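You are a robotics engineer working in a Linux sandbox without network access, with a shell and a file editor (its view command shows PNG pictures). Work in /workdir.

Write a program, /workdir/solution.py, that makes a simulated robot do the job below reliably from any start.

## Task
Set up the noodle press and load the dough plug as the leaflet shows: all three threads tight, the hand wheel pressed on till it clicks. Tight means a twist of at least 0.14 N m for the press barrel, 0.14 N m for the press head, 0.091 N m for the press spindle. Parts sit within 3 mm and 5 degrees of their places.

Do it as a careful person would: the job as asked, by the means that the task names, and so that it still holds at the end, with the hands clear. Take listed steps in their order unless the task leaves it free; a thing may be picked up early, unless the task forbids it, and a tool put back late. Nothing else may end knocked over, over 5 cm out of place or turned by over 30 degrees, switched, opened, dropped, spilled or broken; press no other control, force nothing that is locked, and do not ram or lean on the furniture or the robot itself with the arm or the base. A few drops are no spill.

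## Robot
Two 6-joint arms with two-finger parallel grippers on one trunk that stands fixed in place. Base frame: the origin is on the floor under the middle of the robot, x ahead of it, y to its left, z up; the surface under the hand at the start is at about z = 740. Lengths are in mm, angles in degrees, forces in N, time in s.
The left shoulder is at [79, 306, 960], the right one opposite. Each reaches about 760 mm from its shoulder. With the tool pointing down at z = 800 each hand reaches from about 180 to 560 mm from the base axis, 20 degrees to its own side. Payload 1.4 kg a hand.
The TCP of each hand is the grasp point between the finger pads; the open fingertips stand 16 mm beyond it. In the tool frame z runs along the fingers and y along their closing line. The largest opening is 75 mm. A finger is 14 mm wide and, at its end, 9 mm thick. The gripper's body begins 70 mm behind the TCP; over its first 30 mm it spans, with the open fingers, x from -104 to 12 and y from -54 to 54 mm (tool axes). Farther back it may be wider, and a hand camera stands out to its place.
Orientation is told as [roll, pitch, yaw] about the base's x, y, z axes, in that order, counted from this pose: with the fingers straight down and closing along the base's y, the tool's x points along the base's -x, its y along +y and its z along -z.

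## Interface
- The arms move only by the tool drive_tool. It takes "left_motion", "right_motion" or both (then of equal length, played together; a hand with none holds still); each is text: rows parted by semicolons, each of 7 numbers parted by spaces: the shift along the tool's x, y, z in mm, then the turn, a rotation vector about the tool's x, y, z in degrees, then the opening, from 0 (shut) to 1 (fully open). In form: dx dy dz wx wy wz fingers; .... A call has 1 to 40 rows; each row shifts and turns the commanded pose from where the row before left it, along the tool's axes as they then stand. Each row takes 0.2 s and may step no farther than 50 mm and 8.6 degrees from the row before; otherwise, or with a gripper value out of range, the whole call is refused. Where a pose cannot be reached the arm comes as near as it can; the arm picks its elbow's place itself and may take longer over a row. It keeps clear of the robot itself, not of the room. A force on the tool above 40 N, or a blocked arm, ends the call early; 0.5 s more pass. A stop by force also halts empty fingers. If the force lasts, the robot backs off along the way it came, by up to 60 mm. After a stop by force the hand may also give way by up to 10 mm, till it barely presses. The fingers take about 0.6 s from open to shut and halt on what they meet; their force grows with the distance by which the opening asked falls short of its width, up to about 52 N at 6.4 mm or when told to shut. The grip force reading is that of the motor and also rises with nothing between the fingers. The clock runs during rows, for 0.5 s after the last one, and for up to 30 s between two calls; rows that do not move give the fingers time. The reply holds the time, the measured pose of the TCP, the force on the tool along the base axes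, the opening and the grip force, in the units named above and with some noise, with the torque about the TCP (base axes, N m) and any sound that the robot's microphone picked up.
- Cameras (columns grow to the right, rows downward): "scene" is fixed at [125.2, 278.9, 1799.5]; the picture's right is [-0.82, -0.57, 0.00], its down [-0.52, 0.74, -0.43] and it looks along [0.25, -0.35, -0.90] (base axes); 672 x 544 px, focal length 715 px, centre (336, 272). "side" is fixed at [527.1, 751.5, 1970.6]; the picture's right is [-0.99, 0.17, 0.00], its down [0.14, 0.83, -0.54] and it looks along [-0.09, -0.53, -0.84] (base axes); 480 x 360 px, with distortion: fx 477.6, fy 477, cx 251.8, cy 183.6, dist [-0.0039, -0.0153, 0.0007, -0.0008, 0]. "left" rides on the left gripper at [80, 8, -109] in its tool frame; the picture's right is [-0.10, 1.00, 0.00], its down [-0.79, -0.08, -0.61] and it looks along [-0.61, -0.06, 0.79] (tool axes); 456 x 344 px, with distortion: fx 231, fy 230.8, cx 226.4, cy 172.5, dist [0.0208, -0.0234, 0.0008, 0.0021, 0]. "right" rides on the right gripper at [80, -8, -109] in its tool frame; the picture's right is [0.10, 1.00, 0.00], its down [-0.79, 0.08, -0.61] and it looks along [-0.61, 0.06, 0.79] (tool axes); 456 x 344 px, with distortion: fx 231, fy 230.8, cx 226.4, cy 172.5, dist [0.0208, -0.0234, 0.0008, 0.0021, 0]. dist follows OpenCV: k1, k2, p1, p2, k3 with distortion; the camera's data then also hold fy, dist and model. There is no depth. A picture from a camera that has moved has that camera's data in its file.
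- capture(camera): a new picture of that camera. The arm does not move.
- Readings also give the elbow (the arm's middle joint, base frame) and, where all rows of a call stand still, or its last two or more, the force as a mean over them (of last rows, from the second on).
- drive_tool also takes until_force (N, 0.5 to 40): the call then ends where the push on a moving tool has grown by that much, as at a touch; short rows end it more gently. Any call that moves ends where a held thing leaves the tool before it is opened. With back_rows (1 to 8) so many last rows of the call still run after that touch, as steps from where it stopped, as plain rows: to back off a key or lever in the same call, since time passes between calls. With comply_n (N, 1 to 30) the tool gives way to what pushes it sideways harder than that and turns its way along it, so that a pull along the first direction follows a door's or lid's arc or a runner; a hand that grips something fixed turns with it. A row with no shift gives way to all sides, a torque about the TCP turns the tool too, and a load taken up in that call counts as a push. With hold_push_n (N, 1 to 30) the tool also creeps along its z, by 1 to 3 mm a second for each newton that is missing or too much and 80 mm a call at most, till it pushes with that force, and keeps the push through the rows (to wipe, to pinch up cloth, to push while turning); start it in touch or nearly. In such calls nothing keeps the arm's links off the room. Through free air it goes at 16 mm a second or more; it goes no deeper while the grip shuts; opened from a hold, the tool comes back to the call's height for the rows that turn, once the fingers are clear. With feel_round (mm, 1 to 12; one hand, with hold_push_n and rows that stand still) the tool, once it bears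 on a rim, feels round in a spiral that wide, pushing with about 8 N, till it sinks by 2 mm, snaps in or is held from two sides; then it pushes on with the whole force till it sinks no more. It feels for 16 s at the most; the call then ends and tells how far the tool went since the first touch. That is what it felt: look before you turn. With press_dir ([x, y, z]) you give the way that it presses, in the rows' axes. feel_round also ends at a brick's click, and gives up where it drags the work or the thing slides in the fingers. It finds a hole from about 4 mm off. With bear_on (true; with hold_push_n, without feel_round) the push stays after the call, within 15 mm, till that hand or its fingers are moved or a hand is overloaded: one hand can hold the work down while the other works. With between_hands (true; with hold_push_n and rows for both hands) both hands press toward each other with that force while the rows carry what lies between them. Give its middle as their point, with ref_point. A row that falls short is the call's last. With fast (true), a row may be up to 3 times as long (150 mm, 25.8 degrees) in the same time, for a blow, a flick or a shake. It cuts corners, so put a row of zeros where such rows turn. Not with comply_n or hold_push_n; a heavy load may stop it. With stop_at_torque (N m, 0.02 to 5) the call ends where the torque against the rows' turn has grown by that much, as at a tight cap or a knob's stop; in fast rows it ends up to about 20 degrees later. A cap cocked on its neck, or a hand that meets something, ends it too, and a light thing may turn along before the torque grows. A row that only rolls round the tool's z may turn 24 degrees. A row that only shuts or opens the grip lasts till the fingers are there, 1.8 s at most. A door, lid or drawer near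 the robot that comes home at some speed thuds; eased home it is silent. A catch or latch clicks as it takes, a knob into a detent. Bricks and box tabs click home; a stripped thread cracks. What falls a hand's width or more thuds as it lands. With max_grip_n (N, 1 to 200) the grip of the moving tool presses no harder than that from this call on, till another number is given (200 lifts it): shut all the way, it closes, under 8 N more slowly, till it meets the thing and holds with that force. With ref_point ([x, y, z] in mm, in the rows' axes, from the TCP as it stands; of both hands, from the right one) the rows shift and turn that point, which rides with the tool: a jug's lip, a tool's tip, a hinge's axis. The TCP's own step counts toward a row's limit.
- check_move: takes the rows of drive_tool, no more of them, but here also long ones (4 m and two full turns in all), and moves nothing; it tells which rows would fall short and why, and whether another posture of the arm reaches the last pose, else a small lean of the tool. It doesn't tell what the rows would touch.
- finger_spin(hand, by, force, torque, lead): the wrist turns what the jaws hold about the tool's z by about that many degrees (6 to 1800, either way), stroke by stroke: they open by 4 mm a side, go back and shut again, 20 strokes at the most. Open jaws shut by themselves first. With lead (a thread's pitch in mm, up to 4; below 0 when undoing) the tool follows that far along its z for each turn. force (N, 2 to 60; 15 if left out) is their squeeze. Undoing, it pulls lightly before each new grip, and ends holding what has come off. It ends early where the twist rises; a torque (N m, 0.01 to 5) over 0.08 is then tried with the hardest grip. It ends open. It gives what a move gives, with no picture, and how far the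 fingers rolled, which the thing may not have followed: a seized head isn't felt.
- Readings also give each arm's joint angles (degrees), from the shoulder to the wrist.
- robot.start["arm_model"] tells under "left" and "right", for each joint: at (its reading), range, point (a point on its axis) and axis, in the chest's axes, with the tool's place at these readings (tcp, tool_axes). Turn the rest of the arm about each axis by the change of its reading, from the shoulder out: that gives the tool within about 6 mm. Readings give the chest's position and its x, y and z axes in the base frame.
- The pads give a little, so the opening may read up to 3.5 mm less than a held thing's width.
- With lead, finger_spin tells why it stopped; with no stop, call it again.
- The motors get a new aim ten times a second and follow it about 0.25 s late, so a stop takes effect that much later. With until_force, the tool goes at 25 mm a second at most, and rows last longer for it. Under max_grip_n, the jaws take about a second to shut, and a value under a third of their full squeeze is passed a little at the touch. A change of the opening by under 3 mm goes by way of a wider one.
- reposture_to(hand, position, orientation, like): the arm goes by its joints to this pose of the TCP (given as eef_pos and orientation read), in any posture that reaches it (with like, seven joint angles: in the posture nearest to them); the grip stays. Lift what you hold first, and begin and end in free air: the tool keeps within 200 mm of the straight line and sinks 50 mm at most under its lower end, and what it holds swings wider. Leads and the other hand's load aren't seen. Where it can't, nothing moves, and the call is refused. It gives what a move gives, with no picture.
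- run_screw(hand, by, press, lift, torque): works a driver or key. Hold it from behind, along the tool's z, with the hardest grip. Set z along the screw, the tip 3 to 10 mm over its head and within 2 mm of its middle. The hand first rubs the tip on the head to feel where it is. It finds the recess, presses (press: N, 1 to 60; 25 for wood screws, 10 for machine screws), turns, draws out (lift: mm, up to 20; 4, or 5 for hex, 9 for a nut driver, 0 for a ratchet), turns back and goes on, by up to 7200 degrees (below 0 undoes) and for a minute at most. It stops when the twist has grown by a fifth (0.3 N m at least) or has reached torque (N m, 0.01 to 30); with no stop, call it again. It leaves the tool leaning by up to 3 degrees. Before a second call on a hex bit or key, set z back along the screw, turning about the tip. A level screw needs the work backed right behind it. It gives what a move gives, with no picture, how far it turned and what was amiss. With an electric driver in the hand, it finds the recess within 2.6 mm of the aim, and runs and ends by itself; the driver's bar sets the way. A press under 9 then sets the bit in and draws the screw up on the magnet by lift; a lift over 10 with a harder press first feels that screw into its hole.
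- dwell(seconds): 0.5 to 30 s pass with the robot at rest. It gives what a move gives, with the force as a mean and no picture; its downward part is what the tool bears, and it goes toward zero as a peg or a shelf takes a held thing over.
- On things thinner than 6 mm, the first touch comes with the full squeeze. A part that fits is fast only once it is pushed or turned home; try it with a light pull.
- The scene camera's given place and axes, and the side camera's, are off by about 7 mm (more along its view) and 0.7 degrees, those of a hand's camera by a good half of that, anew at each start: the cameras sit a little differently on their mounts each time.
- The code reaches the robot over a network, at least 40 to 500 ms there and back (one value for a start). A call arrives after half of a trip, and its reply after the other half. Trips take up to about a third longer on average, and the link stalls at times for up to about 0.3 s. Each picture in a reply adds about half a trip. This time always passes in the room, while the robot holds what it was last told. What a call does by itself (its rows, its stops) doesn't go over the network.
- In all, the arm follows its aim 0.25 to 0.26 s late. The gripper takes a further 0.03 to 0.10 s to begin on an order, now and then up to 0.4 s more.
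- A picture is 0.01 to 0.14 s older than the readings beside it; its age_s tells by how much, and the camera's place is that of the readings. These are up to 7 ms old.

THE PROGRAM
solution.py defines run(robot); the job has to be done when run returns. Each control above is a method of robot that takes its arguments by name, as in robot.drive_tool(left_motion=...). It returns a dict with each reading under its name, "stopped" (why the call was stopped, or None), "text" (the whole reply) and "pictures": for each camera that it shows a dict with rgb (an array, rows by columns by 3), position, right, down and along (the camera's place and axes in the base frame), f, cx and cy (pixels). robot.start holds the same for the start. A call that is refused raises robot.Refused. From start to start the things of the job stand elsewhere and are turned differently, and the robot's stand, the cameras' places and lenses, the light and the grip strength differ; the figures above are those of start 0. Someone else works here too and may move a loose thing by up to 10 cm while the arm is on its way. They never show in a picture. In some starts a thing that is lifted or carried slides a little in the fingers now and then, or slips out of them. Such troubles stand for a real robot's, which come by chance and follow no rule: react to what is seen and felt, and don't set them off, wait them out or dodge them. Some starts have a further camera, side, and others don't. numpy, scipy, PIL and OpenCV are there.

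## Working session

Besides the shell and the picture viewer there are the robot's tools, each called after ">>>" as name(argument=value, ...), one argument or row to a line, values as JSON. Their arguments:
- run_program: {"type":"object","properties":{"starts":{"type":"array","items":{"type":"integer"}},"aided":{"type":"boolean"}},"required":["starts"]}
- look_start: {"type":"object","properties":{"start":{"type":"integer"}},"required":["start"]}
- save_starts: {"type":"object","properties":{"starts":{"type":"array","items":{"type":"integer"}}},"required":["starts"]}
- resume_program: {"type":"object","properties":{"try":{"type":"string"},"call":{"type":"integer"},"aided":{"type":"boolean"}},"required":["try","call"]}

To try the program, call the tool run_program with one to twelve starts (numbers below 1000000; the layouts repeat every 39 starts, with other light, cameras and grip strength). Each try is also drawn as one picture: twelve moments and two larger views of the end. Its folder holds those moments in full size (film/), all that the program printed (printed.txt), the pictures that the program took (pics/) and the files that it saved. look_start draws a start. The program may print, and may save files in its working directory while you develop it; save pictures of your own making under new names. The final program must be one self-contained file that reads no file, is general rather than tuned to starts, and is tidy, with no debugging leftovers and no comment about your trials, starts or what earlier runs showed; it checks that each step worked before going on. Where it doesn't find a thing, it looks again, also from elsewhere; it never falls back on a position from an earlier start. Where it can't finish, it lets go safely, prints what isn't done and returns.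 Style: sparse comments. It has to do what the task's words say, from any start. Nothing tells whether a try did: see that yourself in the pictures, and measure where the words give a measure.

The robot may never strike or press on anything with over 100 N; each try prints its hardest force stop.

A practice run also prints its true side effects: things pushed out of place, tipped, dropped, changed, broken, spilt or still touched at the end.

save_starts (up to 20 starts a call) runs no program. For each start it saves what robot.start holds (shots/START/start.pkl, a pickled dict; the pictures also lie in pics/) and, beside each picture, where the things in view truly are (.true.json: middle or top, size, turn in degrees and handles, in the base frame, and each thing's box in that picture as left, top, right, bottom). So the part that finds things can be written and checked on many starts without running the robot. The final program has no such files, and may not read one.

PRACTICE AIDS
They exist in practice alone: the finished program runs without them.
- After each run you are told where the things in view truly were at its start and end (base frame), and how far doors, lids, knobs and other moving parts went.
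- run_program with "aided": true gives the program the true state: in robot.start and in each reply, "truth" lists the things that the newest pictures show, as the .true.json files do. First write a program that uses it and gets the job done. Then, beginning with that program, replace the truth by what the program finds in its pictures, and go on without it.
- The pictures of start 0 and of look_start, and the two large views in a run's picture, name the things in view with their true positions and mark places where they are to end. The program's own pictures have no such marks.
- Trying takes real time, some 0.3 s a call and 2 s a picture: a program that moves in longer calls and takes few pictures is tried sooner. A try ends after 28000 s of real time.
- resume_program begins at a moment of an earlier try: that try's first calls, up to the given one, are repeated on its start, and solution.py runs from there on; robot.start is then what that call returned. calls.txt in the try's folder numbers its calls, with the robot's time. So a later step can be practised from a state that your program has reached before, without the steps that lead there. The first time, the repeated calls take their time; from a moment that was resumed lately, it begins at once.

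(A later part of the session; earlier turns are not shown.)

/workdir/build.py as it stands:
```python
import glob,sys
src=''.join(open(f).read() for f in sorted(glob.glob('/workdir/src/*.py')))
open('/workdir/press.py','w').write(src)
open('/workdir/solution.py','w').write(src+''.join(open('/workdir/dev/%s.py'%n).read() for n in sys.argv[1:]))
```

```bash
cd /workdir; sed -n '140,227p' src/e_scene.py; cat src/g_plan.py
```

```text
            posts[abs(posts[:, 4] - skip.bottom) < 6, 4] -= 6
        floor, half_width = (floor, LEAFLET_HALF_WIDTH) if self.charted else (TABLE + 95, np.inf)
        to_leaflet, (c, s) = inv(self.leaflet), cos_sin(LEAFLET_LEAN)

        def gap(q):
            spheres = np.vstack([rigid, forearm_spheres(arm.side, q)])
            centres = apply(arm.tool(q), spheres[:, :3])
            to_things = to_posts(centres, posts)
            to_things[len(rigid):, :len(ROBOT_POSTS)] = np.inf
            u, v, w = apply(to_leaflet, centres).T
            to_board = np.max([w * s - u * c, abs(v) - half_width, w - LEAFLET_HEIGHT], 0)
            to_walls = np.minimum(centres[:, :2] - self.low_walls, self.high_walls - centres[:, :2]).min(1)
            nearest = np.min([to_things.min(1), to_board, to_platform(centres, self.platform_front), to_walls,
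                              centres[:, 2] - floor], 0)
            as_read = to_platform(apply(forward(arm.side, q), gripper[:, :3])) - gripper[:, 3] - SELF_MARGIN
            return min((nearest - spheres[:, 3]).min(), as_read.min())

        return gap

    def travel(self, arm, goal, opening=None):
        """Takes the arm round all obstacles. A load goes straight up first, and more slowly."""
        gap = self.gauge(arm, max(arm.opening, opening or 0), arm.load, bool(arm.load), TABLE + 15)
        if arm.load:
            here, least = arm.tool(arm.aim), min(gap(arm.aim) - 1.5, 10)
            needed, height = ((arm.tool(goal) - here) @ arm.hold)[2, 3], 0
            while height < needed - 10:
                q = arm.solve(shift(z=height + 10) @ here, 2)
                if q is None or gap(q) < least:
                    break
                height += 10
            if height:
                arm.rise(height, 11)
        stops = route(arm, arm.aim, goal, gap)
        was_astray, arm.bias = (abs(arm.bias) > BIAS_LIMIT - 0.1).any(), np.zeros(6)
        arm.follow([row for a, b in zip(stops, stops[1:])
                    for row in arm.paced(np.linspace(a, b, 9), 25 if arm.load else 40)] + [goal] * 3, opening)
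        if was_astray:
            arm.restate()

    def park(self, arm):
        goal = arm.reach(arm.base @ rz(28 * arm.side) @ shift(215, 0, 1000) @ hand(0))
        if norm(goal - arm.aim) > 12:
            self.travel(arm, goal)


def route(arm, start, goal, gap):
    """Joint readings from start to goal, between which the arm can move straight in its joints."""
    ends = [(arm.tool(q)[:3, 3], gap(q) - 1.5) for q in (start, goal)]
    detours = [q + [0, -back, fold, back - fold + pitch, 0, 0] for q in (start, (start + goal) / 2, goal)
               for back in (0, 7, 15, 25, 40, 55) for fold in (-40, -22, -10, 0, 12, 28) for pitch in (0, -25)]
    detours += [arm.solve_all(shift(z=up) @ arm.tool(q) @ shift(z=-back)) for q in (start, goal)
                for up, back in itertools.product((0, 30, 70, 120, 180), (0, 40))]
    random = np.random.default_rng(0)
    for margin in TRAVEL_MARGINS:
        def is_clear(q):
            here = arm.tool(q)[:3, 3]
            return gap(q) > min(margin, *(room + margin * norm(here - end) / 150 for end, room in ends))

        nodes = [start, goal] + [q for q in detours if is_within_limits(q) and is_clear(q)]
        path = shortest_path(np.array(nodes), is_clear)
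        if path is not None:
            return path
        detours += [q + random.normal(0, 20, 6) for q in (start, goal) for _ in range(40)]
    raise Trouble("there is no free way")


def shortest_path(nodes, is_clear):
    """From the first node to the second. An edge is checked only once a path would use it."""
    lengths = norm((nodes[:, None] - nodes) * [7, 7, 6, 4, 3, 2])
    costs, checked = lengths + 60, set()
    for _ in range(1500):
        before = dijkstra(costs, indices=1, return_predecessors=True)[1]
        if before[0] < 0:
            break
        path = [0]
        while path[-1] != 1:
            path.append(before[path[-1]])
        for a, b in (edge for edge in zip(path, path[1:]) if edge not in checked):
            shares = sorted(np.linspace(0, 1, int(lengths[a, b] / 14) + 3)[1:-1], key=lambda share: abs(share - 0.5))
            if not all(is_clear(nodes[a] + share * (nodes[b] - nodes[a])) for share in shares):
                costs[a, b] = costs[b, a] = 0
                break
            checked.add((a, b))
        else:
            return nodes[path]
    return None


# Planning

@dataclass(frozen=True)
class Step:
    """How one part goes on. The first three heights are those of its bottom over the table."""
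    kind: str
    guide: str  # the part that it is lined up with
    entry: float  # where it first meets the press
    depth: float  # how far down the hand takes it, before any turning
    seat: float
    floor: float  # the fingertips stay this far over its bottom
    width: float
    force: float
    slack: float = 2.5  # how far short of the depth it may stop
    pitch: float = 0.0
    torque: float = 0.0
    play: float = 15.0
    leeway: float = 1.6  # how far off its aim the hand may be when it shuts

    @property
    def opening(self):
        return min(self.width + self.play, FULL_OPENING)

    @property
    def is_fastened(self):
        return self.pitch > 0 or self.kind == "wheel"

    @property
    def clearance(self):
        """How far the open hand has to back off to be well clear of the part."""
        return max(SHAPES[self.kind].height - self.floor + 14, 32)

    def rests(self):
        """The tilts at which the part can be put down from this grip, the most upright first."""
        return [0] + [tilt for tilt in RESTS.get(self.kind, ()) if tilt < 100]

    def fits(self, width):
        """Whether the fingers, shut to this width, are on the part. The pads give a little."""
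        return -min(4.7, 0.8 * self.width) < width - self.width < 2.5

    def grasps(self, thing):
        """Tool poses in the part's frame, by turn about its axis and by tilt."""
        tilts = FALLEN_TILTS if thing.fallen else TILTS
        return turns(60 if self.kind == "wheel" else 15)[:, None] @ tilted_grasps(self, tilts)

    def middle(self, tool):
        """The point of the part that comes to lie midway between the fingers of this tool pose."""
        return np.r_[40.5 * unit(tool[:2, 3]), 20] if self.kind == "dish" else np.array([0, 0, self.floor + 7])


@dataclass(frozen=True, eq=False)
class Pinch(Step):
    """A makeshift grip from above on a fallen part, at any angle to its axis."""
    tilt: float = 0.0
    tools: np.ndarray = None

    def rests(self):
        is_square = abs(self.tools[0, 2, 1]) < 0.1
        return [tilt for tilt in super().rests() if is_square and tilt < self.tilt - 20] + [self.tilt]

    def fits(self, width):
        return 4 < width < self.width + 4

    def grasps(self, _thing):
        return self.tools[None]

    def middle(self, tool):
        return tool[:3, 3]


STEPS = (
    Step("dish", "foot", 18, 13, 14, 13, 5, 30, slack=2),
    Step("leg", "foot", 32, 14, 14, 50, 12, 30, slack=6),
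    Step("cradle", "foot", 103, 89, 89, 9, 49.5, 40),
    Step("die", "cradle", 106, 99.5, 97, 8, 42, 25, slack=3.5),
    Step("barrel", "cradle", 115, 103, 97, 42, 49, 26, pitch=3, torque=0.3),
    Step("plug", "barrel", 174, 155, 115, 22, 38, 10, slack=8),
    Step("piston", "barrel", 174, 157, 155, 20.5, 18, 20, slack=5),
    Step("head", "barrel", 184, 172, 166, 5, 58, 22, pitch=3, torque=0.3),
    Step("spindle", "head", 200, 199, 187, 27, 26, 34, pitch=4, torque=0.2),
    Step("wheel", "spindle", 242, 231, 231, 11, 53, 25),
)
BY_THE_STUB = Step("spindle", "head", 200, 199, 187, 47.5, 9, 20, play=30, leeway=0.9)  # reaches a little farther
SEATS = {"foot": 0, **{step.kind: step.seat for step in STEPS}}
TILTS = (0, 10, 20, -10, 28, 35, 42, -20, 48, -30, 54, 60, 66)
FALLEN_TILTS = tuple(range(-138, 139, 6))
PAD = shift(z=9)  # the middle of the fingers' touch, in the tool frame
HOVER, OVERHEAD, LIFT = 10.0, 30.0, 38.0


@dataclass
class Berth:
    """Where a part is to be put down: its pose when the hand has pushed it in, and the way in."""
    offset: np.ndarray
    guide: Thing = None
    entry: float = 0.0
    period: float = 0.0
    threaded: bool = False

    @property
    def place(self):
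        return upright(self.guide.place) @ self.offset if self.guide else self.offset


@dataclass
class Plan:
    cost: float
    arm: Arm = None
    grasp: np.ndarray = None


@functools.cache
def turns(step):
    return np.array([rz(yaw) for yaw in range(0, 360, step)])


@functools.cache
def tilted_grasps(step, tilts):
    """The dish is too wide for the hand and is pinched by its wall."""
    if step.kind == "dish":
        return np.array([shift(0, 40.5 * side, 20) @ rx(-22 * side) @ hand(0, tilt) @ inv(PAD)
                         for tilt in tilts for side in (1, -1)])

    def meets_flange(grasp):
        points = apply(grasp, hand_spheres(step.width)[:, :3])
        return any(((norm(points[:, :2]) < r + 1) & (points[:, 2] > low - 1) & (points[:, 2] < high)).any()
                   for _, _, r, low, high in SHAPES[step.kind].posts if r > step.width / 2 + 2.5)

    return np.array([grasp for tilt in tilts for grasp in [shift(z=step.floor + 7 * np.abs(cos_sin(tilt)).sum())
                                                           @ rz(30 * (step.kind == "wheel")) @ hand(0, tilt) @ inv(PAD)]
                     if not meets_flange(grasp)])


def tool_on(thing, grasp):
    """The tool poses for one grasp or many, raised where the fingertips would otherwise meet the ground."""
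    tools, ground = thing.squared() @ grasp, thing.bottom if thing.is_raised else TABLE
    tools[..., 2, 3] += np.maximum(ground - (tools[..., 2, :] @ [[7, -7], [0, 0], [16, 16], [1, 1]]).min(-1), 0)
    return tools


def strains(arm, step, tools, low, high, reserve):
    """For each tool pose: the postures at two heights over it and backed off from it, and how awkward they are."""
    q = arm.solve_all(np.stack([shift(z=low) @ tools, shift(z=high) @ tools,
                                tools @ shift(z=-step.clearance - HOVER)], -3))
    costs = ((np.degrees(np.arccos(np.clip(-tools[..., 2, 2], -1, 1))) / 31) ** 2 + (q[..., 0, 5] / 90) ** 2
             + ((q[..., 0, 4] - 90) / 30) ** 2 + (np.maximum(50 - q[..., 1, 2], 0) / 12) ** 2
             + 12 * ~is_within_limits(q, reserve).all(-1))
    return q, np.where(is_within_limits(q).all(-1) & (tools[..., 2, 2] < -0.3), costs, np.inf)


def crowding(gap, postures, reserve):
    cost = 0
    for q in postures:
        room = gap(q)
        if room < 1 + reserve / 2:
            return np.inf
        cost = max(cost, 10 / room)
    return cost


def approach(arm, gap, step, berth, hold, reserve):
    """The cost, the best yaw of the part in its berth, and the range of yaws to screw it through."""
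    spacing, tolerance = berth.period or 10, 5 * berth.threaded
    postures, bounds = strains(arm, step, berth.place @ turns(spacing) @ inv(hold), 6, berth.entry + HOVER, reserve)
    costs = np.full(len(bounds), np.inf)
    for index in bounds.argsort():
        if bounds[index] < costs.min() + tolerance:
            costs[index] = bounds[index] + crowding(gap, postures[index], reserve)
    cost, yaw = costs.min(), spacing * int(costs.argmin())
    if not berth.threaded or np.isinf(cost):
        return cost, yaw, None
    usable = np.roll(costs < cost + tolerance, -costs.argmin())
    first, last = yaw + 10 * int(usable.argmin() - 1), yaw - 10 * int(usable[::-1].argmin())
    if first - last < 40:
        return np.inf, None, None
    return cost + 200 / (first - last), min(first, max(yaw, last + 120)), (first, last)


def plan_transfer(scene, arms, step, thing, berth=None, limit=np.inf):
    """The easiest way to take a thing and, if a berth is given, to put it there with the same grasp."""
    best, options = Plan(limit), step.grasps(thing)
    tools = tool_on(thing, options)
    handicaps = 0.0 * tools[..., 0, 0]
    if thing.fallen:
        handicaps[abs(tools[..., 2, 1]) > (0.35 if thing.shape.period else 0.1)] = np.inf
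    for failed in thing.failed_grasps:
        handicaps += 4 * (norm(norm((tools - failed)[..., :3, :] * [30, 30, 30, 1])) < 18)
    for arm in arms:
        gap, putting = scene.gauge(arm, step.opening, thing), {}
        postures, costs = strains(arm, step, tools, 0, LIFT, 3)
        costs += 8 * scene.hides(thing.place[:3, 3], (tools @ shift(z=-step.clearance) @ arm.mount)[..., :3, 3])
        if not thing.is_raised:
            postures = postures[..., ::2, :]  # it need not go straight up
        for index in zip(*np.unravel_index((costs + handicaps).argsort(None), costs.shape)):
            cost, key = costs[index] + handicaps[index], index if berth and berth.period else index[1]
            if cost >= best.cost:
                break
            if key not in putting:
                hold = inv(tools[index]) @ thing.squared()
                putting[key] = approach(arm, gap, step, berth, hold, 4)[0] if berth else 0
            if cost + putting[key] < best.cost:
                cost += putting[key] + crowding(gap, postures[index], 3)
                best = Plan(cost, arm, options[index]) if cost < best.cost else best
    return best


def pinches(scene, arms, step, thing):
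    """The handiest makeshift grips on a fallen thing. A grip along or across its axis is the safest."""
    place, shape, found = thing.squared(), thing.shape, []
    skin, ground = apply(place, shape.skin), max(thing.bottom, TABLE)
    widest = shape.posts[shape.posts[:, 2].argmax()]
    levels = (19, 42, 65) if step.kind == "leg" else (shape.height / 2, widest[3:].mean())
    for level, angle in itertools.product(levels, range(0, 360, 15)):
        x, y, z = apply(place, [0, 0, level])
        frame = shift(x, y, ground) @ rz(angle_of(*place[:2, 2]) + angle)
        seen = apply(inv(frame), skin)
        low, high = np.percentile(seen[abs(seen[:, 0]) < 12, 1], (0, 100))
        if high - low < FULL_OPENING - 10:
            tools = [frame @ shift(0, (low + high) / 2, np.clip(z - ground, 7 * np.abs(cos_sin(tilt)).sum(), 22))
                     @ hand(0, tilt) @ inv(PAD) for tilt in TILTS]
            pinch = Pinch(*astuple(replace(step, width=high - low)), lean(place), inv(place) @ np.array(tools))
            awkward = 5 * abs(cos_sin(2 * angle)[1]) + 3 * abs(cos_sin(angle)[1]) + abs(level - levels[1]) / 6
            found.append((plan_transfer(scene, arms, pinch, thing).cost + awkward, pinch))
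    return [pinch for cost, pinch in sorted(found, key=lambda option: option[0])[:4] if cost < np.inf]


def free_places(scene, arms, thing, spots, radius):
    """Places on the bare table with this much room, the handiest first."""
    places, posts = [], scene.posts(thing)
    rooms = {(x, y): (norm(posts[:, :2] - [x, y]) - posts[:, 2]).min() - radius for x, y, room in spots
             if room > radius + 6}
    for x, y in sorted((spot for spot in rooms if rooms[spot] > 12), key=lambda spot: sum(
            (math.dist(spot, arm.base[:2, 3]) - 370) ** 2 for arm in arms) ** 0.5 - 2 * min(rooms[spot], 50)):
        if all(apart(shift(x, y), place) > 24 for place in places):
            places.append(shift(x, y, TABLE))
    return places


def halts(scene, arms, thing, spots, tilt):
    """Berths in which a thing can wait at this tilt. A leg stands only in the rack."""
    if thing.kind == "leg" and not tilt:
        holes = [Berth(shift(*hole, LEG_FLOOR), rack, rack.shape.height - LEG_FLOOR)
                 for rack in scene.all("rack") for hole in RACK_HOLES[:3]]
        return [hole for hole in holes
                if all(leg is thing or apart(leg.place, hole.place) > 20 for leg in scene.all("leg"))]
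    rest = thing.shape.resting(tilt)
    places = free_places(scene, arms, thing, spots, norm(apply(rest, thing.shape.hull)[:, :2]).max())
    if not tilt:
        return [Berth(place) for place in places[:40]]
    return [Berth(place @ turn @ rest) for place in places[:12] for turn in turns(30)]


def plan_relay(scene, arms, step, manner, thing, berth, spots):
    """A halt on the thing's way to a berth: upright, or else lying so that it can be stood up."""
    def cost_from(halt, limit):
        later, index = Thing(thing.kind, halt.place), scene.things.index(thing)
        goal = Berth(on_table(halt.place)) if later.fallen and step.kind != "leg" else berth
        scene.things[index] = later
        cost = plan_transfer(scene, arms, step, later, goal if lean(later.place) < 140 else None, limit).cost
        scene.things[index] = thing
        return cost

    def choose(options, worst):
        """The first halt that is easy enough, by a standard that eases with every one that is tried."""
        best, best_cost = None, 45
        for index, halt in enumerate(options):
            total = plan_transfer(scene, arms, manner, thing, halt, best_cost).cost
            if total < best_cost:
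                total += 2 * cost_from(halt, min((best_cost - total) / 2, worst))
            if total < best_cost - 0.01:
                best, best_cost = halt, total
            if best and best_cost < 8 + index / 3:
                break
        return best

    if plan_transfer(scene, arms, manner, thing).arm is None:
        return None
    for tilt in manner.rests() if thing.fallen else (0,):
        is_progress = tilt < lean(thing.place) - 25
        halt = choose(halts(scene, arms, thing, spots, tilt), 12 if is_progress else np.inf)
        if halt:
            return halt
    return None


def manners(scene, arms, step, thing):
    """Ways to grip a thing that cannot go to its berth at once, the best first."""
    yield step
    if step.kind == "spindle":
        yield BY_THE_STUB
    if thing.fallen and thing.kind in RESTS:
        yield from pinches(scene, arms, step, thing)
```

```bash
cd /workdir; python build.py; cmp press.py solution.py && cmp solution.py tmp/solution_053.py && echo clean; grep -n "open(\|truth\|KEEP\|import " solution.py | grep -v "arm.open\|def open\|is_open"
```

```text
clean
5:import functools
6:import itertools
7:import math
8:from dataclasses import astuple, dataclass, replace
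10:import cv2
11:import numpy as np
12:from scipy.ndimage import gaussian_filter, maximum_filter
13:from scipy.signal import fftconvolve
14:from scipy.sparse.csgraph import dijkstra
```

>>> run_program(
  starts=[246,247,248,249,250,251,252,253,254,255,256,257],
  aided=false,
)

```text
start 246: the program ran to its end; ended at 1156 s after 549 calls; force stops 0; side effects: none; picture: runs/054_start246/film.png
truly, at the start (base frame, mm): press foot middle [323.0, -31.0, 756.0], turned -91.0 degrees; noodle dish middle [396.0, 149.0, 754.0], turned 93.0 degrees; press leg middle [509.0, 350.0, 790.0], turned -97.0 degrees; press leg middle [503.0, 300.0, 790.0], turned -97.0 degrees; press leg middle [497.0, 250.0, 790.0], turned -97.0 degrees; press cradle middle [333.0, 302.0, 748.0], turned 32.0 degrees; noodle die middle [277.0, -160.0, 749.0], turned 101.0 degrees; dough plug middle [312.0, -459.0, 760.0], turned 26.0 degrees; piston middle [318.0, -243.0, 755.0], turned 144.0 degrees; press barrel middle [480.0, 10.0, 778.0], turned 7.0 degrees; press head middle [488.0, -143.0, 757.0], turned -133.0 degrees; press spindle middle [516.0, 88.0, 767.0], turned -10.0 degrees; hand wheel middle [499.0, -331.0, 753.0], turned -81.0 degrees; chilli paste pot middle [294.0, 555.0, 753.0], turned -90.0 degrees; pot cap middle [384.0, 555.0, 745.0], turned -90.0 degrees; steamed leaf parcel middle [289.0, 683.0, 753.0], turned -93.0 degrees
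truly, at the end (base frame, mm): press foot middle [323.0, -31.0, 756.0], turned -91.0 degrees; noodle dish middle [323.0, -30.0, 768.0], turned 33.0 degrees; press leg middle [290.0, 27.0, 798.0], turned -163.0 degrees; press leg middle [289.0, -88.0, 798.0], turned -163.0 degrees; press leg middle [389.0, -32.0, 799.0], turned -150.0 degrees; press cradle middle [315.0, -16.0, 837.0], turned 29.0 degrees; noodle die middle [323.0, -31.0, 846.0], turned 139.0 degrees; dough plug middle [325.0, -30.0, 875.0], turned 52.0 degrees; piston middle [322.0, -31.0, 910.0], turned 168.0 degrees; press barrel middle [323.0, -31.0, 876.0], turned 5.0 degrees; press head middle [323.0, -31.0, 923.0], turned -87.0 degrees; press spindle middle [323.0, -31.0, 954.0], turned 19.0 degrees; hand wheel middle [323.0, -31.0, 984.0], turned -45.0 degrees; dough saucer middle [379.0, -441.0, 747.0], turned -124.0 degrees; chilli paste pot middle [294.0, 555.0, 753.0], turned -90.0 degrees; pin rack middle [500.0, 275.0, 753.0], turned -97.0 degrees

start 247: the program ran to its end; ended at 1270 s after 576 calls; force stops 0; side effects: none; picture: runs/054_start247/film.png
truly, at the start (base frame, mm): press foot middle [408.0, -81.0, 756.0], turned -90.0 degrees; noodle dish middle [313.0, 167.0, 754.0], turned -98.0 degrees; press leg middle [481.0, 339.0, 790.0], turned -93.0 degrees; press leg middle [478.0, 289.0, 790.0], turned -93.0 degrees; press leg middle [475.0, 239.0, 790.0], turned -93.0 degrees; press cradle middle [319.0, 340.0, 748.0], turned 79.0 degrees; noodle die middle [318.0, 52.0, 749.0], turned 4.0 degrees; dough plug middle [355.0, -424.0, 765.0], turned -111.0 degrees; piston middle [535.0, -46.0, 755.0], turned 167.0 degrees; press barrel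 middle [398.0, -278.0, 778.0], turned -87.0 degrees; press head middle [507.0, -469.0, 757.0], turned 52.0 degrees; press spindle middle [286.0, -66.0, 767.0], turned -143.0 degrees; hand wheel middle [575.0, -321.0, 753.0], turned -56.0 degrees; pin rack middle [477.0, 264.0, 753.0], turned -93.0 degrees; dough saucer middle [355.0, -424.0, 747.0], turned -111.0 degrees
truly, at the end (base frame, mm): press foot middle [408.0, -81.0, 756.0], turned -90.0 degrees; noodle dish middle [406.0, -80.0, 768.0], turned -119.0 degrees; press leg middle [376.0, -24.0, 799.0], turned -158.0 degrees; press leg middle [374.0, -139.0, 799.0], turned -139.0 degrees; press leg middle [474.0, -82.0, 799.0], turned -138.0 degrees; press cradle middle [400.0, -68.0, 837.0], turned 29.0 degrees; noodle die middle [408.0, -82.0, 846.0], turned -10.0 degrees; dough plug middle [407.0, -80.0, 875.0], turned -54.0 degrees; piston middle [408.0, -81.0, 910.0], turned 141.0 degrees; press barrel middle [408.0, -82.0, 876.0], turned -39.0 degrees; press head middle [408.0, -82.0, 923.0], turned 141.0 degrees; press spindle middle [408.0, -82.0, 954.0], turned -105.0 degrees; hand wheel middle [408.0, -82.0, 984.0], turned -7.0 degrees; chilli paste pot middle [294.0, 505.0, 753.0], turned -90.0 degrees; dough saucer middle [355.0, -424.0, 747.0], turned -111.0 degrees; pot cap middle [384.0, 505.0, 745.0], turned -90.0 degrees

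start 248: the program ran to its end; ended at 1413 s after 606 calls; force stops 0; side effects: none; picture: runs/054_start248/film.png
truly, at the start (base frame, mm): press foot middle [393.0, -55.0, 756.0], turned -10.0 degrees; noodle dish middle [268.0, 167.0, 754.0], turned -51.0 degrees; press leg middle [421.0, 245.0, 790.0], turned -80.0 degrees; press leg middle [429.0, 196.0, 790.0], turned -80.0 degrees; press leg middle [438.0, 146.0, 790.0], turned -80.0 degrees; press cradle middle [258.0, 323.0, 748.0], turned 11.0 degrees; noodle die middle [221.0, -83.0, 749.0], turned -70.0 degrees; dough plug middle [490.0, -338.0, 760.0], turned 29.0 degrees; piston middle [285.0, -331.0, 755.0], turned -14.0 degrees; press barrel middle [257.0, -240.0, 778.0], turned -174.0 degrees; press head middle [364.0, -334.0, 757.0], turned -177.0 degrees; press spindle middle [434.0, 318.0, 767.0], turned 68.0 degrees; hand wheel middle [387.0, -221.0, 753.0], turned -89.0 degrees; pin rack middle [434.0, 171.0, 753.0], turned -80.0 degrees; dough saucer middle [264.0, -430.0, 747.0], turned -90.0 degrees; leaflet middle [605.0, -40.0, 873.0], turned -90.0 degrees
truly, at the end (base frame, mm): press foot middle [393.0, -55.0, 756.0], turned -10.0 degrees; noodle dish middle [393.0, -54.0, 768.0], turned 178.0 degrees; press leg middle [404.0, 10.0, 799.0], turned -113.0 degrees; press leg middle [331.0, -78.0, 799.0], turned -50.0 degrees; press leg middle [444.0, -97.0, 798.0], turned -128.0 degrees; press cradle middle [396.0, -39.0, 837.0], turned -10.0 degrees; noodle die middle [394.0, -55.0, 846.0], turned -31.0 degrees; dough plug middle [393.0, -57.0, 875.0], turned 65.0 degrees; press barrel middle [393.0, -55.0, 876.0], turned 176.0 degrees; press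 head middle [393.0, -55.0, 923.0], turned -83.0 degrees; press spindle middle [393.0, -55.0, 954.0], turned 69.0 degrees; hand wheel middle [393.0, -55.0, 984.0], turned -59.0 degrees; dough saucer middle [264.0, -430.0, 747.0], turned -90.0 degrees; chilli paste pot middle [244.0, 505.0, 753.0], turned -90.0 degrees; pot cap middle [334.0, 505.0, 745.0], turned -90.0 degrees; thumb nut middle [439.0, 510.0, 748.0], turned -90.0 degrees
Trying again, as the right arm stopped in row 9 (right hand): the held thing left the tool; the commanded pose is now the measured one.

start 249: the program ran to its end; ended at 1533 s after 590 calls; force stops 0; side effects: none; picture: runs/054_start249/film.png
truly, at the start (base frame, mm): press foot middle [418.0, -74.0, 756.0], turned -90.0 degrees; noodle dish middle [381.0, 127.0, 754.0], turned 34.0 degrees; press leg middle [556.0, 300.0, 790.0], turned -92.0 degrees; press leg middle [554.0, 250.0, 790.0], turned -92.0 degrees; press leg middle [553.0, 200.0, 790.0], turned -92.0 degrees; press cradle middle [399.0, 311.0, 748.0], turned -137.0 degrees; noodle die middle [499.0, -329.0, 749.0], turned 168.0 degrees; dough plug middle [294.0, -501.0, 760.0], turned -82.0 degrees; piston middle [526.0, -438.0, 755.0], turned 69.0 degrees; press barrel middle [485.0, -232.0, 778.0], turned 172.0 degrees; press head middle [630.0, -336.0, 757.0], turned 92.0 degrees; press spindle middle [627.0, 330.0, 767.0], turned 85.0 degrees; hand wheel middle [584.0, -214.0, 753.0], turned 141.0 degrees; chilli paste pot middle [344.0, 505.0, 753.0], turned -90.0 degrees; dough saucer middle [364.0, -430.0, 747.0], turned -90.0 degrees; pot cap middle [434.0, 505.0, 745.0], turned -90.0 degrees
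truly, at the end (base frame, mm): press foot middle [418.0, -74.0, 756.0], turned -90.0 degrees; noodle dish middle [418.0, -72.0, 768.0], turned 21.0 degrees; press leg middle [385.0, -17.0, 799.0], turned -145.0 degrees; press leg middle [385.0, -131.0, 798.0], turned -146.0 degrees; press leg middle [484.0, -74.0, 798.0], turned -134.0 degrees; press cradle middle [409.0, -88.0, 837.0], turned 150.0 degrees; noodle die middle [417.0, -74.0, 846.0], turned -153.0 degrees; dough plug middle [418.0, -74.0, 875.0], turned -74.0 degrees; piston middle [417.0, -74.0, 910.0], turned 119.0 degrees; press barrel middle [417.0, -74.0, 876.0], turned -151.0 degrees; press head middle [417.0, -74.0, 923.0], turned 42.0 degrees; press spindle middle [417.0, -74.0, 954.0], turned 76.0 degrees; hand wheel middle [417.0, -74.0, 984.0], turned 177.0 degrees; dough saucer middle [364.0, -430.0, 747.0], turned -90.0 degrees; chilli paste pot middle [344.0, 505.0, 753.0], turned -90.0 degrees; pot cap middle [434.0, 505.0, 745.0], turned -90.0 degrees

start 250: the program ran to its end; ended at 1305 s after 553 calls; force stops 0; side effects: none; picture: runs/054_start250/film.png
truly, at the start (base frame, mm): press foot middle [365.0, -198.0, 756.0], turned -3.0 degrees; noodle dish middle [381.0, -28.0, 754.0], turned -46.0 degrees; press leg middle [560.0, 160.0, 790.0], turned -84.0 degrees; press leg middle [565.0, 110.0, 790.0], turned -84.0 degrees; press leg middle [571.0, 60.0, 790.0], turned -84.0 degrees; press cradle middle [415.0, 225.0, 748.0], turned 67.0 degrees; noodle die middle [545.0, -135.0, 749.0], turned -46.0 degrees; dough plug middle [355.0, -643.0, 760.0], turned 113.0 degrees; piston middle [556.0, -522.0, 755.0], turned -36.0 degrees; press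 barrel middle [561.0, -380.0, 778.0], turned -156.0 degrees; press head middle [383.0, -395.0, 757.0], turned -93.0 degrees; press spindle middle [601.0, -197.0, 767.0], turned -96.0 degrees; hand wheel middle [468.0, -353.0, 753.0], turned 119.0 degrees; chilli paste pot middle [344.0, 405.0, 753.0], turned -90.0 degrees; pot cap middle [434.0, 405.0, 745.0], turned -90.0 degrees; steamed leaf parcel middle [339.0, 533.0, 753.0], turned -93.0 degrees
truly, at the end (base frame, mm): press foot middle [365.0, -199.0, 756.0], turned -3.0 degrees; noodle dish middle [365.0, -197.0, 768.0], turned -74.0 degrees; press leg middle [369.0, -133.0, 798.0], turned -129.0 degrees; press leg middle [307.0, -229.0, 798.0], turned -161.0 degrees; press leg middle [421.0, -234.0, 798.0], turned -121.0 degrees; press cradle middle [366.0, -182.0, 837.0], turned -3.0 degrees; noodle die middle [365.0, -198.0, 846.0], turned -49.0 degrees; dough plug middle [367.0, -198.0, 875.0], turned 111.0 degrees; piston middle [365.0, -198.0, 910.0], turned 6.0 degrees; press barrel middle [365.0, -198.0, 876.0], turned -110.0 degrees; press head middle [365.0, -198.0, 923.0], turned -75.0 degrees; press spindle middle [365.0, -198.0, 954.0], turned -43.0 degrees; hand wheel middle [365.0, -198.0, 984.0], turned 169.0 degrees; chilli paste pot middle [344.0, 405.0, 753.0], turned -90.0 degrees; dough saucer middle [364.0, -530.0, 747.0], turned -90.0 degrees; pot cap middle [434.0, 405.0, 745.0], turned -90.0 degrees

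start 251: the program ran to its end; ended at 2392 s after 885 calls; force stops 0; side effects: none; picture: runs/054_start251/film.png
truly, at the start (base frame, mm): press foot middle [328.0, -32.0, 756.0], turned -85.0 degrees; noodle dish middle [390.0, 176.0, 754.0], turned -1.0 degrees; press leg middle [528.0, 347.0, 790.0], turned -86.0 degrees; press leg middle [531.0, 297.0, 790.0], turned -86.0 degrees; press leg middle [534.0, 247.0, 790.0], turned -86.0 degrees; press cradle middle [348.0, 389.0, 748.0], turned 42.0 degrees; noodle die middle [360.0, -243.0, 749.0], turned -17.0 degrees; dough plug middle [439.0, -503.0, 760.0], turned 91.0 degrees; piston middle [449.0, -345.0, 755.0], turned -143.0 degrees; press barrel middle [447.0, -204.0, 778.0], turned 78.0 degrees; press head middle [512.0, -111.0, 757.0], turned 175.0 degrees; press spindle middle [528.0, 10.0, 767.0], turned -13.0 degrees; hand wheel middle [555.0, -323.0, 753.0], turned -112.0 degrees; dough saucer middle [314.0, -380.0, 747.0], turned -90.0 degrees; chilli paste pot middle [294.0, 555.0, 753.0], turned -90.0 degrees; pot cap middle [384.0, 555.0, 745.0], turned -90.0 degrees
truly, at the end (base frame, mm): press foot middle [328.0, -32.0, 756.0], turned -85.0 degrees; noodle dish middle [328.0, -33.0, 768.0], turned -37.0 degrees; press leg middle [290.0, 23.0, 799.0], turned -151.0 degrees; press leg middle [299.0, -91.0, 799.0], turned -157.0 degrees; press leg middle [394.0, -26.0, 798.0], turned -138.0 degrees; press cradle middle [319.0, -17.0, 837.0], turned 34.0 degrees; noodle die middle [327.0, -31.0, 846.0], turned 73.0 degrees; dough plug middle [326.0, -29.0, 875.0], turned 144.0 degrees; piston middle [327.0, -31.0, 910.0], turned -100.0 degrees; press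 barrel middle [328.0, -31.0, 876.0], turned 110.0 degrees; press head middle [328.0, -31.0, 923.0], turned -121.0 degrees; press spindle middle [328.0, -31.0, 954.0], turned -20.0 degrees; hand wheel middle [328.0, -31.0, 984.0], turned -51.0 degrees; dough saucer middle [314.0, -380.0, 747.0], turned -90.0 degrees; chilli paste pot middle [294.0, 555.0, 753.0], turned -90.0 degrees; pot cap middle [384.0, 555.0, 745.0], turned -90.0 degrees
Trying again, as the right arm stopped in row 12 (right hand): the held thing left the tool; the commanded pose is now the measured one.

start 252: the program ran to its end; ended at 1465 s after 737 calls; force stops 0; side effects: none; picture: runs/054_start252/film.png
truly, at the start (base frame, mm): press foot middle [523.0, 21.0, 756.0], turned -92.0 degrees; noodle dish middle [488.0, 183.0, 754.0], turned 107.0 degrees; press leg middle [639.0, 301.0, 790.0], turned -106.0 degrees; press leg middle [626.0, 253.0, 790.0], turned -106.0 degrees; press leg middle [612.0, 205.0, 790.0], turned -106.0 degrees; press cradle middle [463.0, 337.0, 748.0], turned 163.0 degrees; noodle die middle [364.0, -122.0, 749.0], turned 7.0 degrees; dough plug middle [678.0, -347.0, 760.0], turned 113.0 degrees; piston middle [380.0, -224.0, 755.0], turned 106.0 degrees; press barrel middle [520.0, -172.0, 778.0], turned -173.0 degrees; press head middle [464.0, -254.0, 757.0], turned -79.0 degrees; press spindle middle [619.0, 405.0, 767.0], turned 143.0 degrees; hand wheel middle [582.0, -305.0, 753.0], turned 99.0 degrees; chilli paste pot middle [394.0, 555.0, 753.0], turned -90.0 degrees; dough saucer middle [414.0, -380.0, 747.0], turned -90.0 degrees; pot cap middle [484.0, 555.0, 745.0], turned -90.0 degrees
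truly, at the end (base frame, mm): press foot middle [523.0, 21.0, 756.0], turned -92.0 degrees; noodle dish middle [523.0, 21.0, 768.0], turned 80.0 degrees; press leg middle [491.0, 79.0, 798.0], turned -133.0 degrees; press leg middle [488.0, -35.0, 798.0], turned -120.0 degrees; press leg middle [589.0, 19.0, 798.0], turned -127.0 degrees; press cradle middle [514.0, 7.0, 837.0], turned 148.0 degrees; noodle die middle [522.0, 22.0, 846.0], turned 33.0 degrees; dough plug middle [520.0, 20.0, 875.0], turned 143.0 degrees; piston middle [522.0, 22.0, 910.0], turned 137.0 degrees; press barrel middle [522.0, 21.0, 876.0], turned -107.0 degrees; press head middle [522.0, 21.0, 923.0], turned -8.0 degrees; press spindle middle [522.0, 21.0, 954.0], turned 166.0 degrees; hand wheel middle [522.0, 21.0, 984.0], turned 121.0 degrees; dough saucer middle [414.0, -380.0, 747.0], turned -90.0 degrees; chilli paste pot middle [394.0, 555.0, 753.0], turned -90.0 degrees; pot cap middle [484.0, 555.0, 745.0], turned -90.0 degrees
Trying again, as the left arm stopped in row 9 (left hand): the held thing left the tool; the commanded pose is now the measured one.

start 253: the program ran to its end; ended at 1160 s after 512 calls; force stops 0; side effects: none; picture: runs/054_start253/film.png
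truly, at the start (base frame, mm): press foot middle [322.0, -137.0, 756.0], turned -92.0 degrees; noodle dish middle [275.0, 30.0, 754.0], turned -21.0 degrees; press leg middle [457.0, 208.0, 790.0], turned -91.0 degrees; press leg middle [456.0, 158.0, 790.0], turned -91.0 degrees; press leg middle [455.0, 108.0, 790.0], turned -91.0 degrees; press cradle middle [317.0, 238.0, 748.0], turned -86.0 degrees; noodle die middle [247.0, -298.0, 749.0], turned -150.0 degrees; dough plug middle [216.0, -381.0, 760.0], turned 160.0 degrees; piston middle [458.0, -138.0, 755.0], turned 57.0 degrees; press barrel middle [470.0, -50.0, 778.0], turned 163.0 degrees; press head middle [413.0, -409.0, 757.0], turned -116.0 degrees; press spindle middle [215.0, 159.0, 767.0], turned 150.0 degrees; hand wheel middle [482.0, -228.0, 753.0], turned 77.0 degrees; chilli paste pot middle [244.0, 455.0, 753.0], turned -90.0 degrees; pot cap middle [334.0, 455.0, 745.0], turned -90.0 degrees; thumb nut middle [439.0, 460.0, 748.0], turned -90.0 degrees
truly, at the end (base frame, mm): press foot middle [322.0, -137.0, 756.0], turned -92.0 degrees; noodle dish middle [321.0, -136.0, 768.0], turned 47.0 degrees; press leg middle [291.0, -78.0, 798.0], turned -148.0 degrees; press leg middle [287.0, -193.0, 798.0], turned -148.0 degrees; press leg middle [388.0, -138.0, 798.0], turned -145.0 degrees; press cradle middle [339.0, -137.0, 837.0], turned -92.0 degrees; noodle die middle [322.0, -137.0, 846.0], turned -73.0 degrees; dough plug middle [322.0, -136.0, 875.0], turned -112.0 degrees; piston middle [322.0, -137.0, 910.0], turned 54.0 degrees; press barrel middle [322.0, -137.0, 876.0], turned 166.0 degrees; press head middle [322.0, -137.0, 923.0], turned -66.0 degrees; hand wheel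 middle [322.0, -137.0, 984.0], turned 124.0 degrees; chilli paste pot middle [244.0, 455.0, 753.0], turned -90.0 degrees; dough saucer middle [264.0, -480.0, 747.0], turned -90.0 degrees; pot cap middle [334.0, 455.0, 745.0], turned -90.0 degrees; steamed leaf parcel middle [299.0, 583.0, 753.0], turned -86.0 degrees

start 254: the program ran to its end; ended at 1304 s after 557 calls; force stops 0; side effects: none; picture: runs/054_start254/film.png
truly, at the start (base frame, mm): press foot middle [360.0, -71.0, 756.0], turned -98.0 degrees; noodle dish middle [380.0, 132.0, 754.0], turned 26.0 degrees; press leg middle [503.0, 237.0, 790.0], turned -93.0 degrees; press leg middle [500.0, 187.0, 790.0], turned -93.0 degrees; press leg middle [498.0, 137.0, 790.0], turned -93.0 degrees; press cradle middle [356.0, 283.0, 748.0], turned -89.0 degrees; noodle die middle [500.0, 6.0, 749.0], turned 83.0 degrees; dough plug middle [426.0, -390.0, 760.0], turned 76.0 degrees; piston middle [420.0, -301.0, 755.0], turned -15.0 degrees; press barrel middle [324.0, -233.0, 778.0], turned 37.0 degrees; press head middle [322.0, -327.0, 757.0], turned -19.0 degrees; press spindle middle [572.0, 230.0, 767.0], turned -81.0 degrees; hand wheel middle [473.0, -223.0, 753.0], turned 112.0 degrees; chilli paste pot middle [294.0, 505.0, 753.0], turned -90.0 degrees; pot cap middle [384.0, 505.0, 745.0], turned -90.0 degrees; steamed leaf parcel middle [289.0, 633.0, 753.0], turned -93.0 degrees
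truly, at the end (base frame, mm): press foot middle [360.0, -71.0, 756.0], turned -98.0 degrees; noodle dish middle [358.0, -69.0, 768.0], turned -2.0 degrees; press leg middle [336.0, -8.0, 799.0], turned -138.0 degrees; press leg middle [319.0, -121.0, 799.0], turned -140.0 degrees; press leg middle [425.0, -79.0, 798.0], turned -133.0 degrees; press cradle middle [376.0, -71.0, 837.0], turned -99.0 degrees; noodle die middle [359.0, -69.0, 846.0], turned 64.0 degrees; dough plug middle [359.0, -70.0, 875.0], turned 132.0 degrees; piston middle [360.0, -69.0, 910.0], turned 19.0 degrees; press barrel middle [360.0, -69.0, 875.0], turned 48.0 degrees; press head middle [360.0, -69.0, 923.0], turned -5.0 degrees; press spindle middle [360.0, -69.0, 954.0], turned -87.0 degrees; hand wheel middle [360.0, -69.0, 984.0], turned 126.0 degrees; dough saucer middle [314.0, -430.0, 747.0], turned -90.0 degrees; chilli paste pot middle [294.0, 505.0, 753.0], turned -90.0 degrees; pot cap middle [384.0, 505.0, 745.0], turned -90.0 degrees

start 255: the program ran to its end; ended at 1256 s after 583 calls; force stops 0; side effects: none; picture: runs/054_start255/film.png
truly, at the start (base frame, mm): press foot middle [392.0, -105.0, 756.0], turned -3.0 degrees; noodle dish middle [385.0, 81.0, 754.0], turned 9.0 degrees; press leg middle [570.0, 263.0, 790.0], turned -97.0 degrees; press leg middle [564.0, 213.0, 790.0], turned -97.0 degrees; press leg middle [558.0, 163.0, 790.0], turned -97.0 degrees; press cradle middle [403.0, 308.0, 748.0], turned 42.0 degrees; noodle die middle [348.0, -365.0, 749.0], turned -63.0 degrees; dough plug middle [284.0, -489.0, 760.0], turned 95.0 degrees; piston middle [599.0, -439.0, 755.0], turned 89.0 degrees; press barrel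 middle [534.0, -46.0, 778.0], turned -112.0 degrees; press head middle [520.0, -375.0, 757.0], turned 167.0 degrees; press spindle middle [541.0, 27.0, 767.0], turned -47.0 degrees; hand wheel middle [462.0, -260.0, 753.0], turned -109.0 degrees; chilli paste pot middle [344.0, 455.0, 753.0], turned -90.0 degrees; pot cap middle [434.0, 455.0, 745.0], turned -90.0 degrees; dough saucer middle [364.0, -480.0, 747.0], turned -90.0 degrees
truly, at the end (base frame, mm): press foot middle [392.0, -105.0, 756.0], turned -3.0 degrees; noodle dish middle [392.0, -104.0, 768.0], turned -63.0 degrees; press leg middle [395.0, -40.0, 799.0], turned -127.0 degrees; press leg middle [333.0, -136.0, 799.0], turned -148.0 degrees; press leg middle [447.0, -142.0, 799.0], turned -138.0 degrees; press cradle middle [393.0, -90.0, 837.0], turned -3.0 degrees; noodle die middle [391.0, -107.0, 846.0], turned -17.0 degrees; dough plug middle [392.0, -108.0, 875.0], turned 123.0 degrees; piston middle [391.0, -107.0, 910.0], turned 126.0 degrees; press barrel middle [392.0, -106.0, 876.0], turned -86.0 degrees; press head middle [392.0, -106.0, 923.0], turned -106.0 degrees; press spindle middle [392.0, -106.0, 954.0], turned 38.0 degrees; hand wheel middle [392.0, -106.0, 984.0], turned -65.0 degrees; chilli paste pot middle [344.0, 455.0, 753.0], turned -90.0 degrees; dough saucer middle [364.0, -480.0, 747.0], turned -90.0 degrees; pot cap middle [434.0, 455.0, 745.0], turned -90.0 degrees

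start 256: the program ran to its end; ended at 1179 s after 552 calls; force stops 0; side effects: none; picture: runs/054_start256/film.png
truly, at the start (base frame, mm): press foot middle [272.0, -82.0, 756.0], turned -80.0 degrees; noodle dish middle [538.0, 249.0, 754.0], turned 70.0 degrees; press leg middle [386.0, 297.0, 790.0], turned -86.0 degrees; press leg middle [390.0, 247.0, 790.0], turned -86.0 degrees; press leg middle [394.0, 198.0, 790.0], turned -86.0 degrees; press cradle middle [239.0, 267.0, 748.0], turned 8.0 degrees; noodle die middle [443.0, -37.0, 749.0], turned 53.0 degrees; dough plug middle [306.0, -343.0, 760.0], turned 2.0 degrees; piston middle [176.0, -251.0, 755.0], turned 91.0 degrees; press barrel middle [424.0, -134.0, 778.0], turned 80.0 degrees; press head middle [433.0, -394.0, 757.0], turned -89.0 degrees; press spindle middle [399.0, 69.0, 767.0], turned 122.0 degrees; hand wheel middle [393.0, -291.0, 753.0], turned -81.0 degrees; pin rack middle [392.0, 223.0, 753.0], turned -86.0 degrees; leaflet middle [588.0, -50.0, 873.0], turned -90.0 degrees; dough saucer middle [214.0, -430.0, 747.0], turned -90.0 degrees
truly, at the end (base frame, mm): press foot middle [272.0, -82.0, 756.0], turned -81.0 degrees; noodle dish middle [273.0, -81.0, 768.0], turned 9.0 degrees; press leg middle [230.0, -32.0, 799.0], turned -147.0 degrees; press leg middle [337.0, -73.0, 799.0], turned -144.0 degrees; press leg middle [248.0, -145.0, 799.0], turned -152.0 degrees; press cradle middle [261.0, -71.0, 837.0], turned 38.0 degrees; noodle die middle [271.0, -83.0, 846.0], turned 51.0 degrees; dough plug middle [271.0, -83.0, 875.0], turned 63.0 degrees; piston middle [271.0, -84.0, 910.0], turned 51.0 degrees; press barrel middle [271.0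, -84.0, 876.0], turned 127.0 degrees; press head middle [271.0, -84.0, 923.0], turned -29.0 degrees; press spindle middle [271.0, -84.0, 954.0], turned 135.0 degrees; hand wheel middle [271.0, -84.0, 984.0], turned -49.0 degrees; dough saucer middle [214.0, -430.0, 747.0], turned -90.0 degrees; chilli paste pot middle [194.0, 505.0, 753.0], turned -90.0 degrees; pot cap middle [284.0, 505.0, 745.0], turned -90.0 degrees

start 257: the program ran to its end; ended at 1415 s after 669 calls; force stops 0; side effects: none; picture: runs/054_start257/film.png
truly, at the start (base frame, mm): press foot middle [270.0, -3.0, 756.0], turned -90.0 degrees; noodle dish middle [291.0, 196.0, 754.0], turned 168.0 degrees; press leg middle [420.0, 250.0, 790.0], turned -83.0 degrees; press leg middle [426.0, 201.0, 790.0], turned -83.0 degrees; press leg middle [432.0, 151.0, 790.0], turned -83.0 degrees; press cradle middle [304.0, 412.0, 748.0], turned 132.0 degrees; noodle die middle [452.0, -177.0, 749.0], turned 48.0 degrees; dough plug middle [381.0, -358.0, 760.0], turned 145.0 degrees; piston middle [212.0, -269.0, 755.0], turned 139.0 degrees; press barrel middle [230.0, -185.0, 778.0], turned -117.0 degrees; press head middle [325.0, -241.0, 757.0], turned -157.0 degrees; press spindle middle [519.0, 302.0, 767.0], turned -165.0 degrees; hand wheel middle [470.0, -29.0, 753.0], turned 174.0 degrees; chilli paste pot middle [244.0, 555.0, 753.0], turned -90.0 degrees; pot cap middle [334.0, 555.0, 745.0], turned -90.0 degrees; thumb nut middle [439.0, 560.0, 748.0], turned -90.0 degrees
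truly, at the end (base frame, mm): press foot middle [270.0, -3.0, 756.0], turned -90.0 degrees; noodle dish middle [270.0, -2.0, 768.0], turned 150.0 degrees; press leg middle [237.0, 54.0, 799.0], turned -134.0 degrees; press leg middle [237.0, -60.0, 798.0], turned -95.0 degrees; press leg middle [336.0, -3.0, 798.0], turned -79.0 degrees; press cradle middle [262.0, 11.0, 837.0], turned 30.0 degrees; noodle die middle [270.0, -4.0, 846.0], turned 88.0 degrees; dough plug middle [273.0, -3.0, 875.0], turned -147.0 degrees; press barrel middle [270.0, -3.0, 876.0], turned -77.0 degrees; press head middle [270.0, -3.0, 923.0], turned -106.0 degrees; press spindle middle [270.0, -3.0, 954.0], turned -177.0 degrees; hand wheel middle [270.0, -3.0, 984.0], turned 155.0 degrees; dough saucer middle [264.0, -380.0, 747.0], turned -90.0 degrees; chilli paste pot middle [244.0, 555.0, 753.0], turned -90.0 degrees; pot cap middle [334.0, 555.0, 745.0], turned -90.0 degrees; thumb nut middle [439.0, 560.0, 748.0], turned -90.0 degrees
```

```bash
cd /workdir; cmp solution.py tmp/solution_053.py && echo "solution.py is the clean build"; ls runs/054_start248 runs/054_start248/film; cat tmp/uu.py; sed -n '96,137p' src/b_shapes.py; for s in 248 251 252; do echo == $s; cat runs/054_start$s/printed.txt; grep -n -i "left the tool\|thud" runs/054_start$s/calls.txt | cut -c1-200 | head; done; head -5 runs/054_start248/calls.txt | cut -c1-200
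```

```text
solution.py is the clean build
runs/054_start248:
calls.txt
film
film.png
pics
printed.txt
solution.py

runs/054_start248/film:
00_0s.png
01_44s.png
02_89s.png
03_131s.png
04_237s.png
05_334s.png
06_464s.png
07_649s.png
08_901s.png
09_1060s.png
10_1245s.png
11_1413s.png
import sys,glob,os,json,cv2,numpy as np
sys.path[:0]=['/workdir','/workdir/dev']
from replay import sheet
def caps(run):
    C=[int(l.split()[0]) for l in open(run+'/calls.txt') if 'capture' in l]
    F=sorted([f for f in glob.glob(run+'/pics/*.png') if not os.path.basename(f).startswith('000')],key=lambda f:int(os.path.basename(f).split('_')[0]))
    return dict(zip(C,F[len(F)-len(C):]))
if __name__=='__main__':
    r,ns=sys.argv[1].split(':');run='runs/%s_start%s'%tuple(r.split('_'));M=caps(run);ims=[]
    for n in map(int,ns.split(',')):
        while n not in M: n-=1
        im=(255*(cv2.imread(M[n])/255)**.75).astype(np.uint8);cv2.putText(im,'%s:%d'%(r,n),(5,18),0,.55,(0,255,255),2);ims.append(im)
    sheet(ims,3)
def box(x0, x1, half):
    return np.array([[x0, -half], [x1, -half], [x1, half], [x0, half]], float)


SOCKETS = circle(66, 3)
RACK_HOLES = np.array([[-75, 0], [-25, 0], [25, 0], [75, 0]])  # the last one is too narrow for a leg
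SHAPES = {
    "foot": Shape(
        [(0, 0, [(85, 0, SOFT), (85, 12), (83, 14), (36, 14), (36, 18), (32.5, 18), (32.5, 14), (0, 14)])]
        + [(x, y, [(11.7, 14), (11.7, 32), (7.8, 32, SOFT), (6.3, 30.6), (6.3, 14, SOFT)]) for x, y in SOCKETS],
        period=120),
    "dish": turned((31, 0), (40.8, 12.6), (45.6, 27.7), (43, 27.5, SOFT), (38.5, 13.9, SOFT), (28.2, 5.3), (0, 5.3)),
    "leg": turned((0, 0), (6, 0), (6, 76), (4.4, 76, SOFT), (4.4, 83, SOFT), (2, 89), (0, 89)),
    "cradle": Shape(
        [(0, 0, [(30, 0), (30, 8), (24.8, 8, SOFT), (24.8, 17), (21.5, 17), (21.5, 7.5, SOFT), (16.8, 7.5),
                 (16.8, 0, SOFT)])]
        + [(x, y, [(12, 0), (12, 8), (4.9, 8), (4.9, 0, SOFT)]) for x, y in SOCKETS],
        [(box(28, 58, 8) @ rz(angle)[:2, :2], [(1, 0), (1, 8)]) for angle in (0, 120, 240)],
        [(x, y, 11, 0, 8) for x, y in circle(42, 3)], period=120),
    "die": turned((0, 0), (19.85, 0, SOFT), (20.85, 1), (20.85, 16.9), (19.85, 17.9, SOFT), (0, 17.9)),
    "barrel": turned((29.1, 0), (29.1, 15), (24.6, 15), (24.6, 77.3), (21.7, 77.3), (21.7, 10), (24.9, 10, SOFT),
                     (24.9, 0), (29.1, 0, SOFT)),
    "plug": turned((0, 0), (17, 0, SOFT), (19, 4), (19, 36), (15, 40), (0, 40)),
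    "piston": turned((0, 0), (20.8, 0), (20.8, 10.9), (8.9, 10.9), (8.9, 28.2), (0, 29.7)),
    "head": turned((29, 0), (29, 24.2), (11, 24.2), (11, 34), (6.4, 34), (5.1, 32.5), (5.6, 21), (19.5, 21, SOFT),
                   (19.5, 7), (24.8, 7, SOFT), (24.8, 0), (29, 0, SOFT)),
    "spindle": turned((0, 0), (4.55, 0), (4.55, 28.8, SOFT), (12.9, 28.8), (12.9, 42.7), (4.4, 42.7),
                      (4.4, 50.6, SOFT), (3.2, 54.6), (0, 54.6)),
    "wheel": Shape(
        [(0, 0, [(4.8, 0), (11.6, 0), (11.6, 12.6, SOFT)])],
        [(circle(1, 48) * (25.9 - 1.9 * np.cos(np.arange(48) * np.pi / 4))[:, None],
          [(0.87, 12.6), (1, 14.3), (1, 23.8), (0.86, 26.5)])],
        [(0, 0, 28, 14, 27)], period=60),
    "rack": Shape(
        [(x, y, [(6.5, 20, SOFT), (7, 26)]) for x, y in RACK_HOLES],
        [(box(-100.5, 100.5, 30.3), [(1, 0), (1, 26)])],
        [(x, 0, 32, 0, 26) for x in range(-72, 73, 24)] + [(x, y, 9, 0, 26) for x, y in box(-93, 93, 23)],
        period=180),
    "saucer": turned((30, 0, SOFT), (50, 14), (32, 4, SOFT), (0, 4)),
}


== 248
Trying again, as the right arm stopped in row 9 (right hand): the held thing left the tool; the commanded pose is now the measured one.
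== 251
Trying again, as the right arm stopped in row 12 (right hand): the held thing left the tool; the commanded pose is now the measured one.
== 252
Trying again, as the left arm stopped in row 9 (left hand): the held thing left the tool; the commanded pose is now the measured one.
1 3.8 s drive_tool
2 6.4 s drive_tool
3 6.7 s capture
4 9.2 s drive_tool
5 9.5 s capture
```

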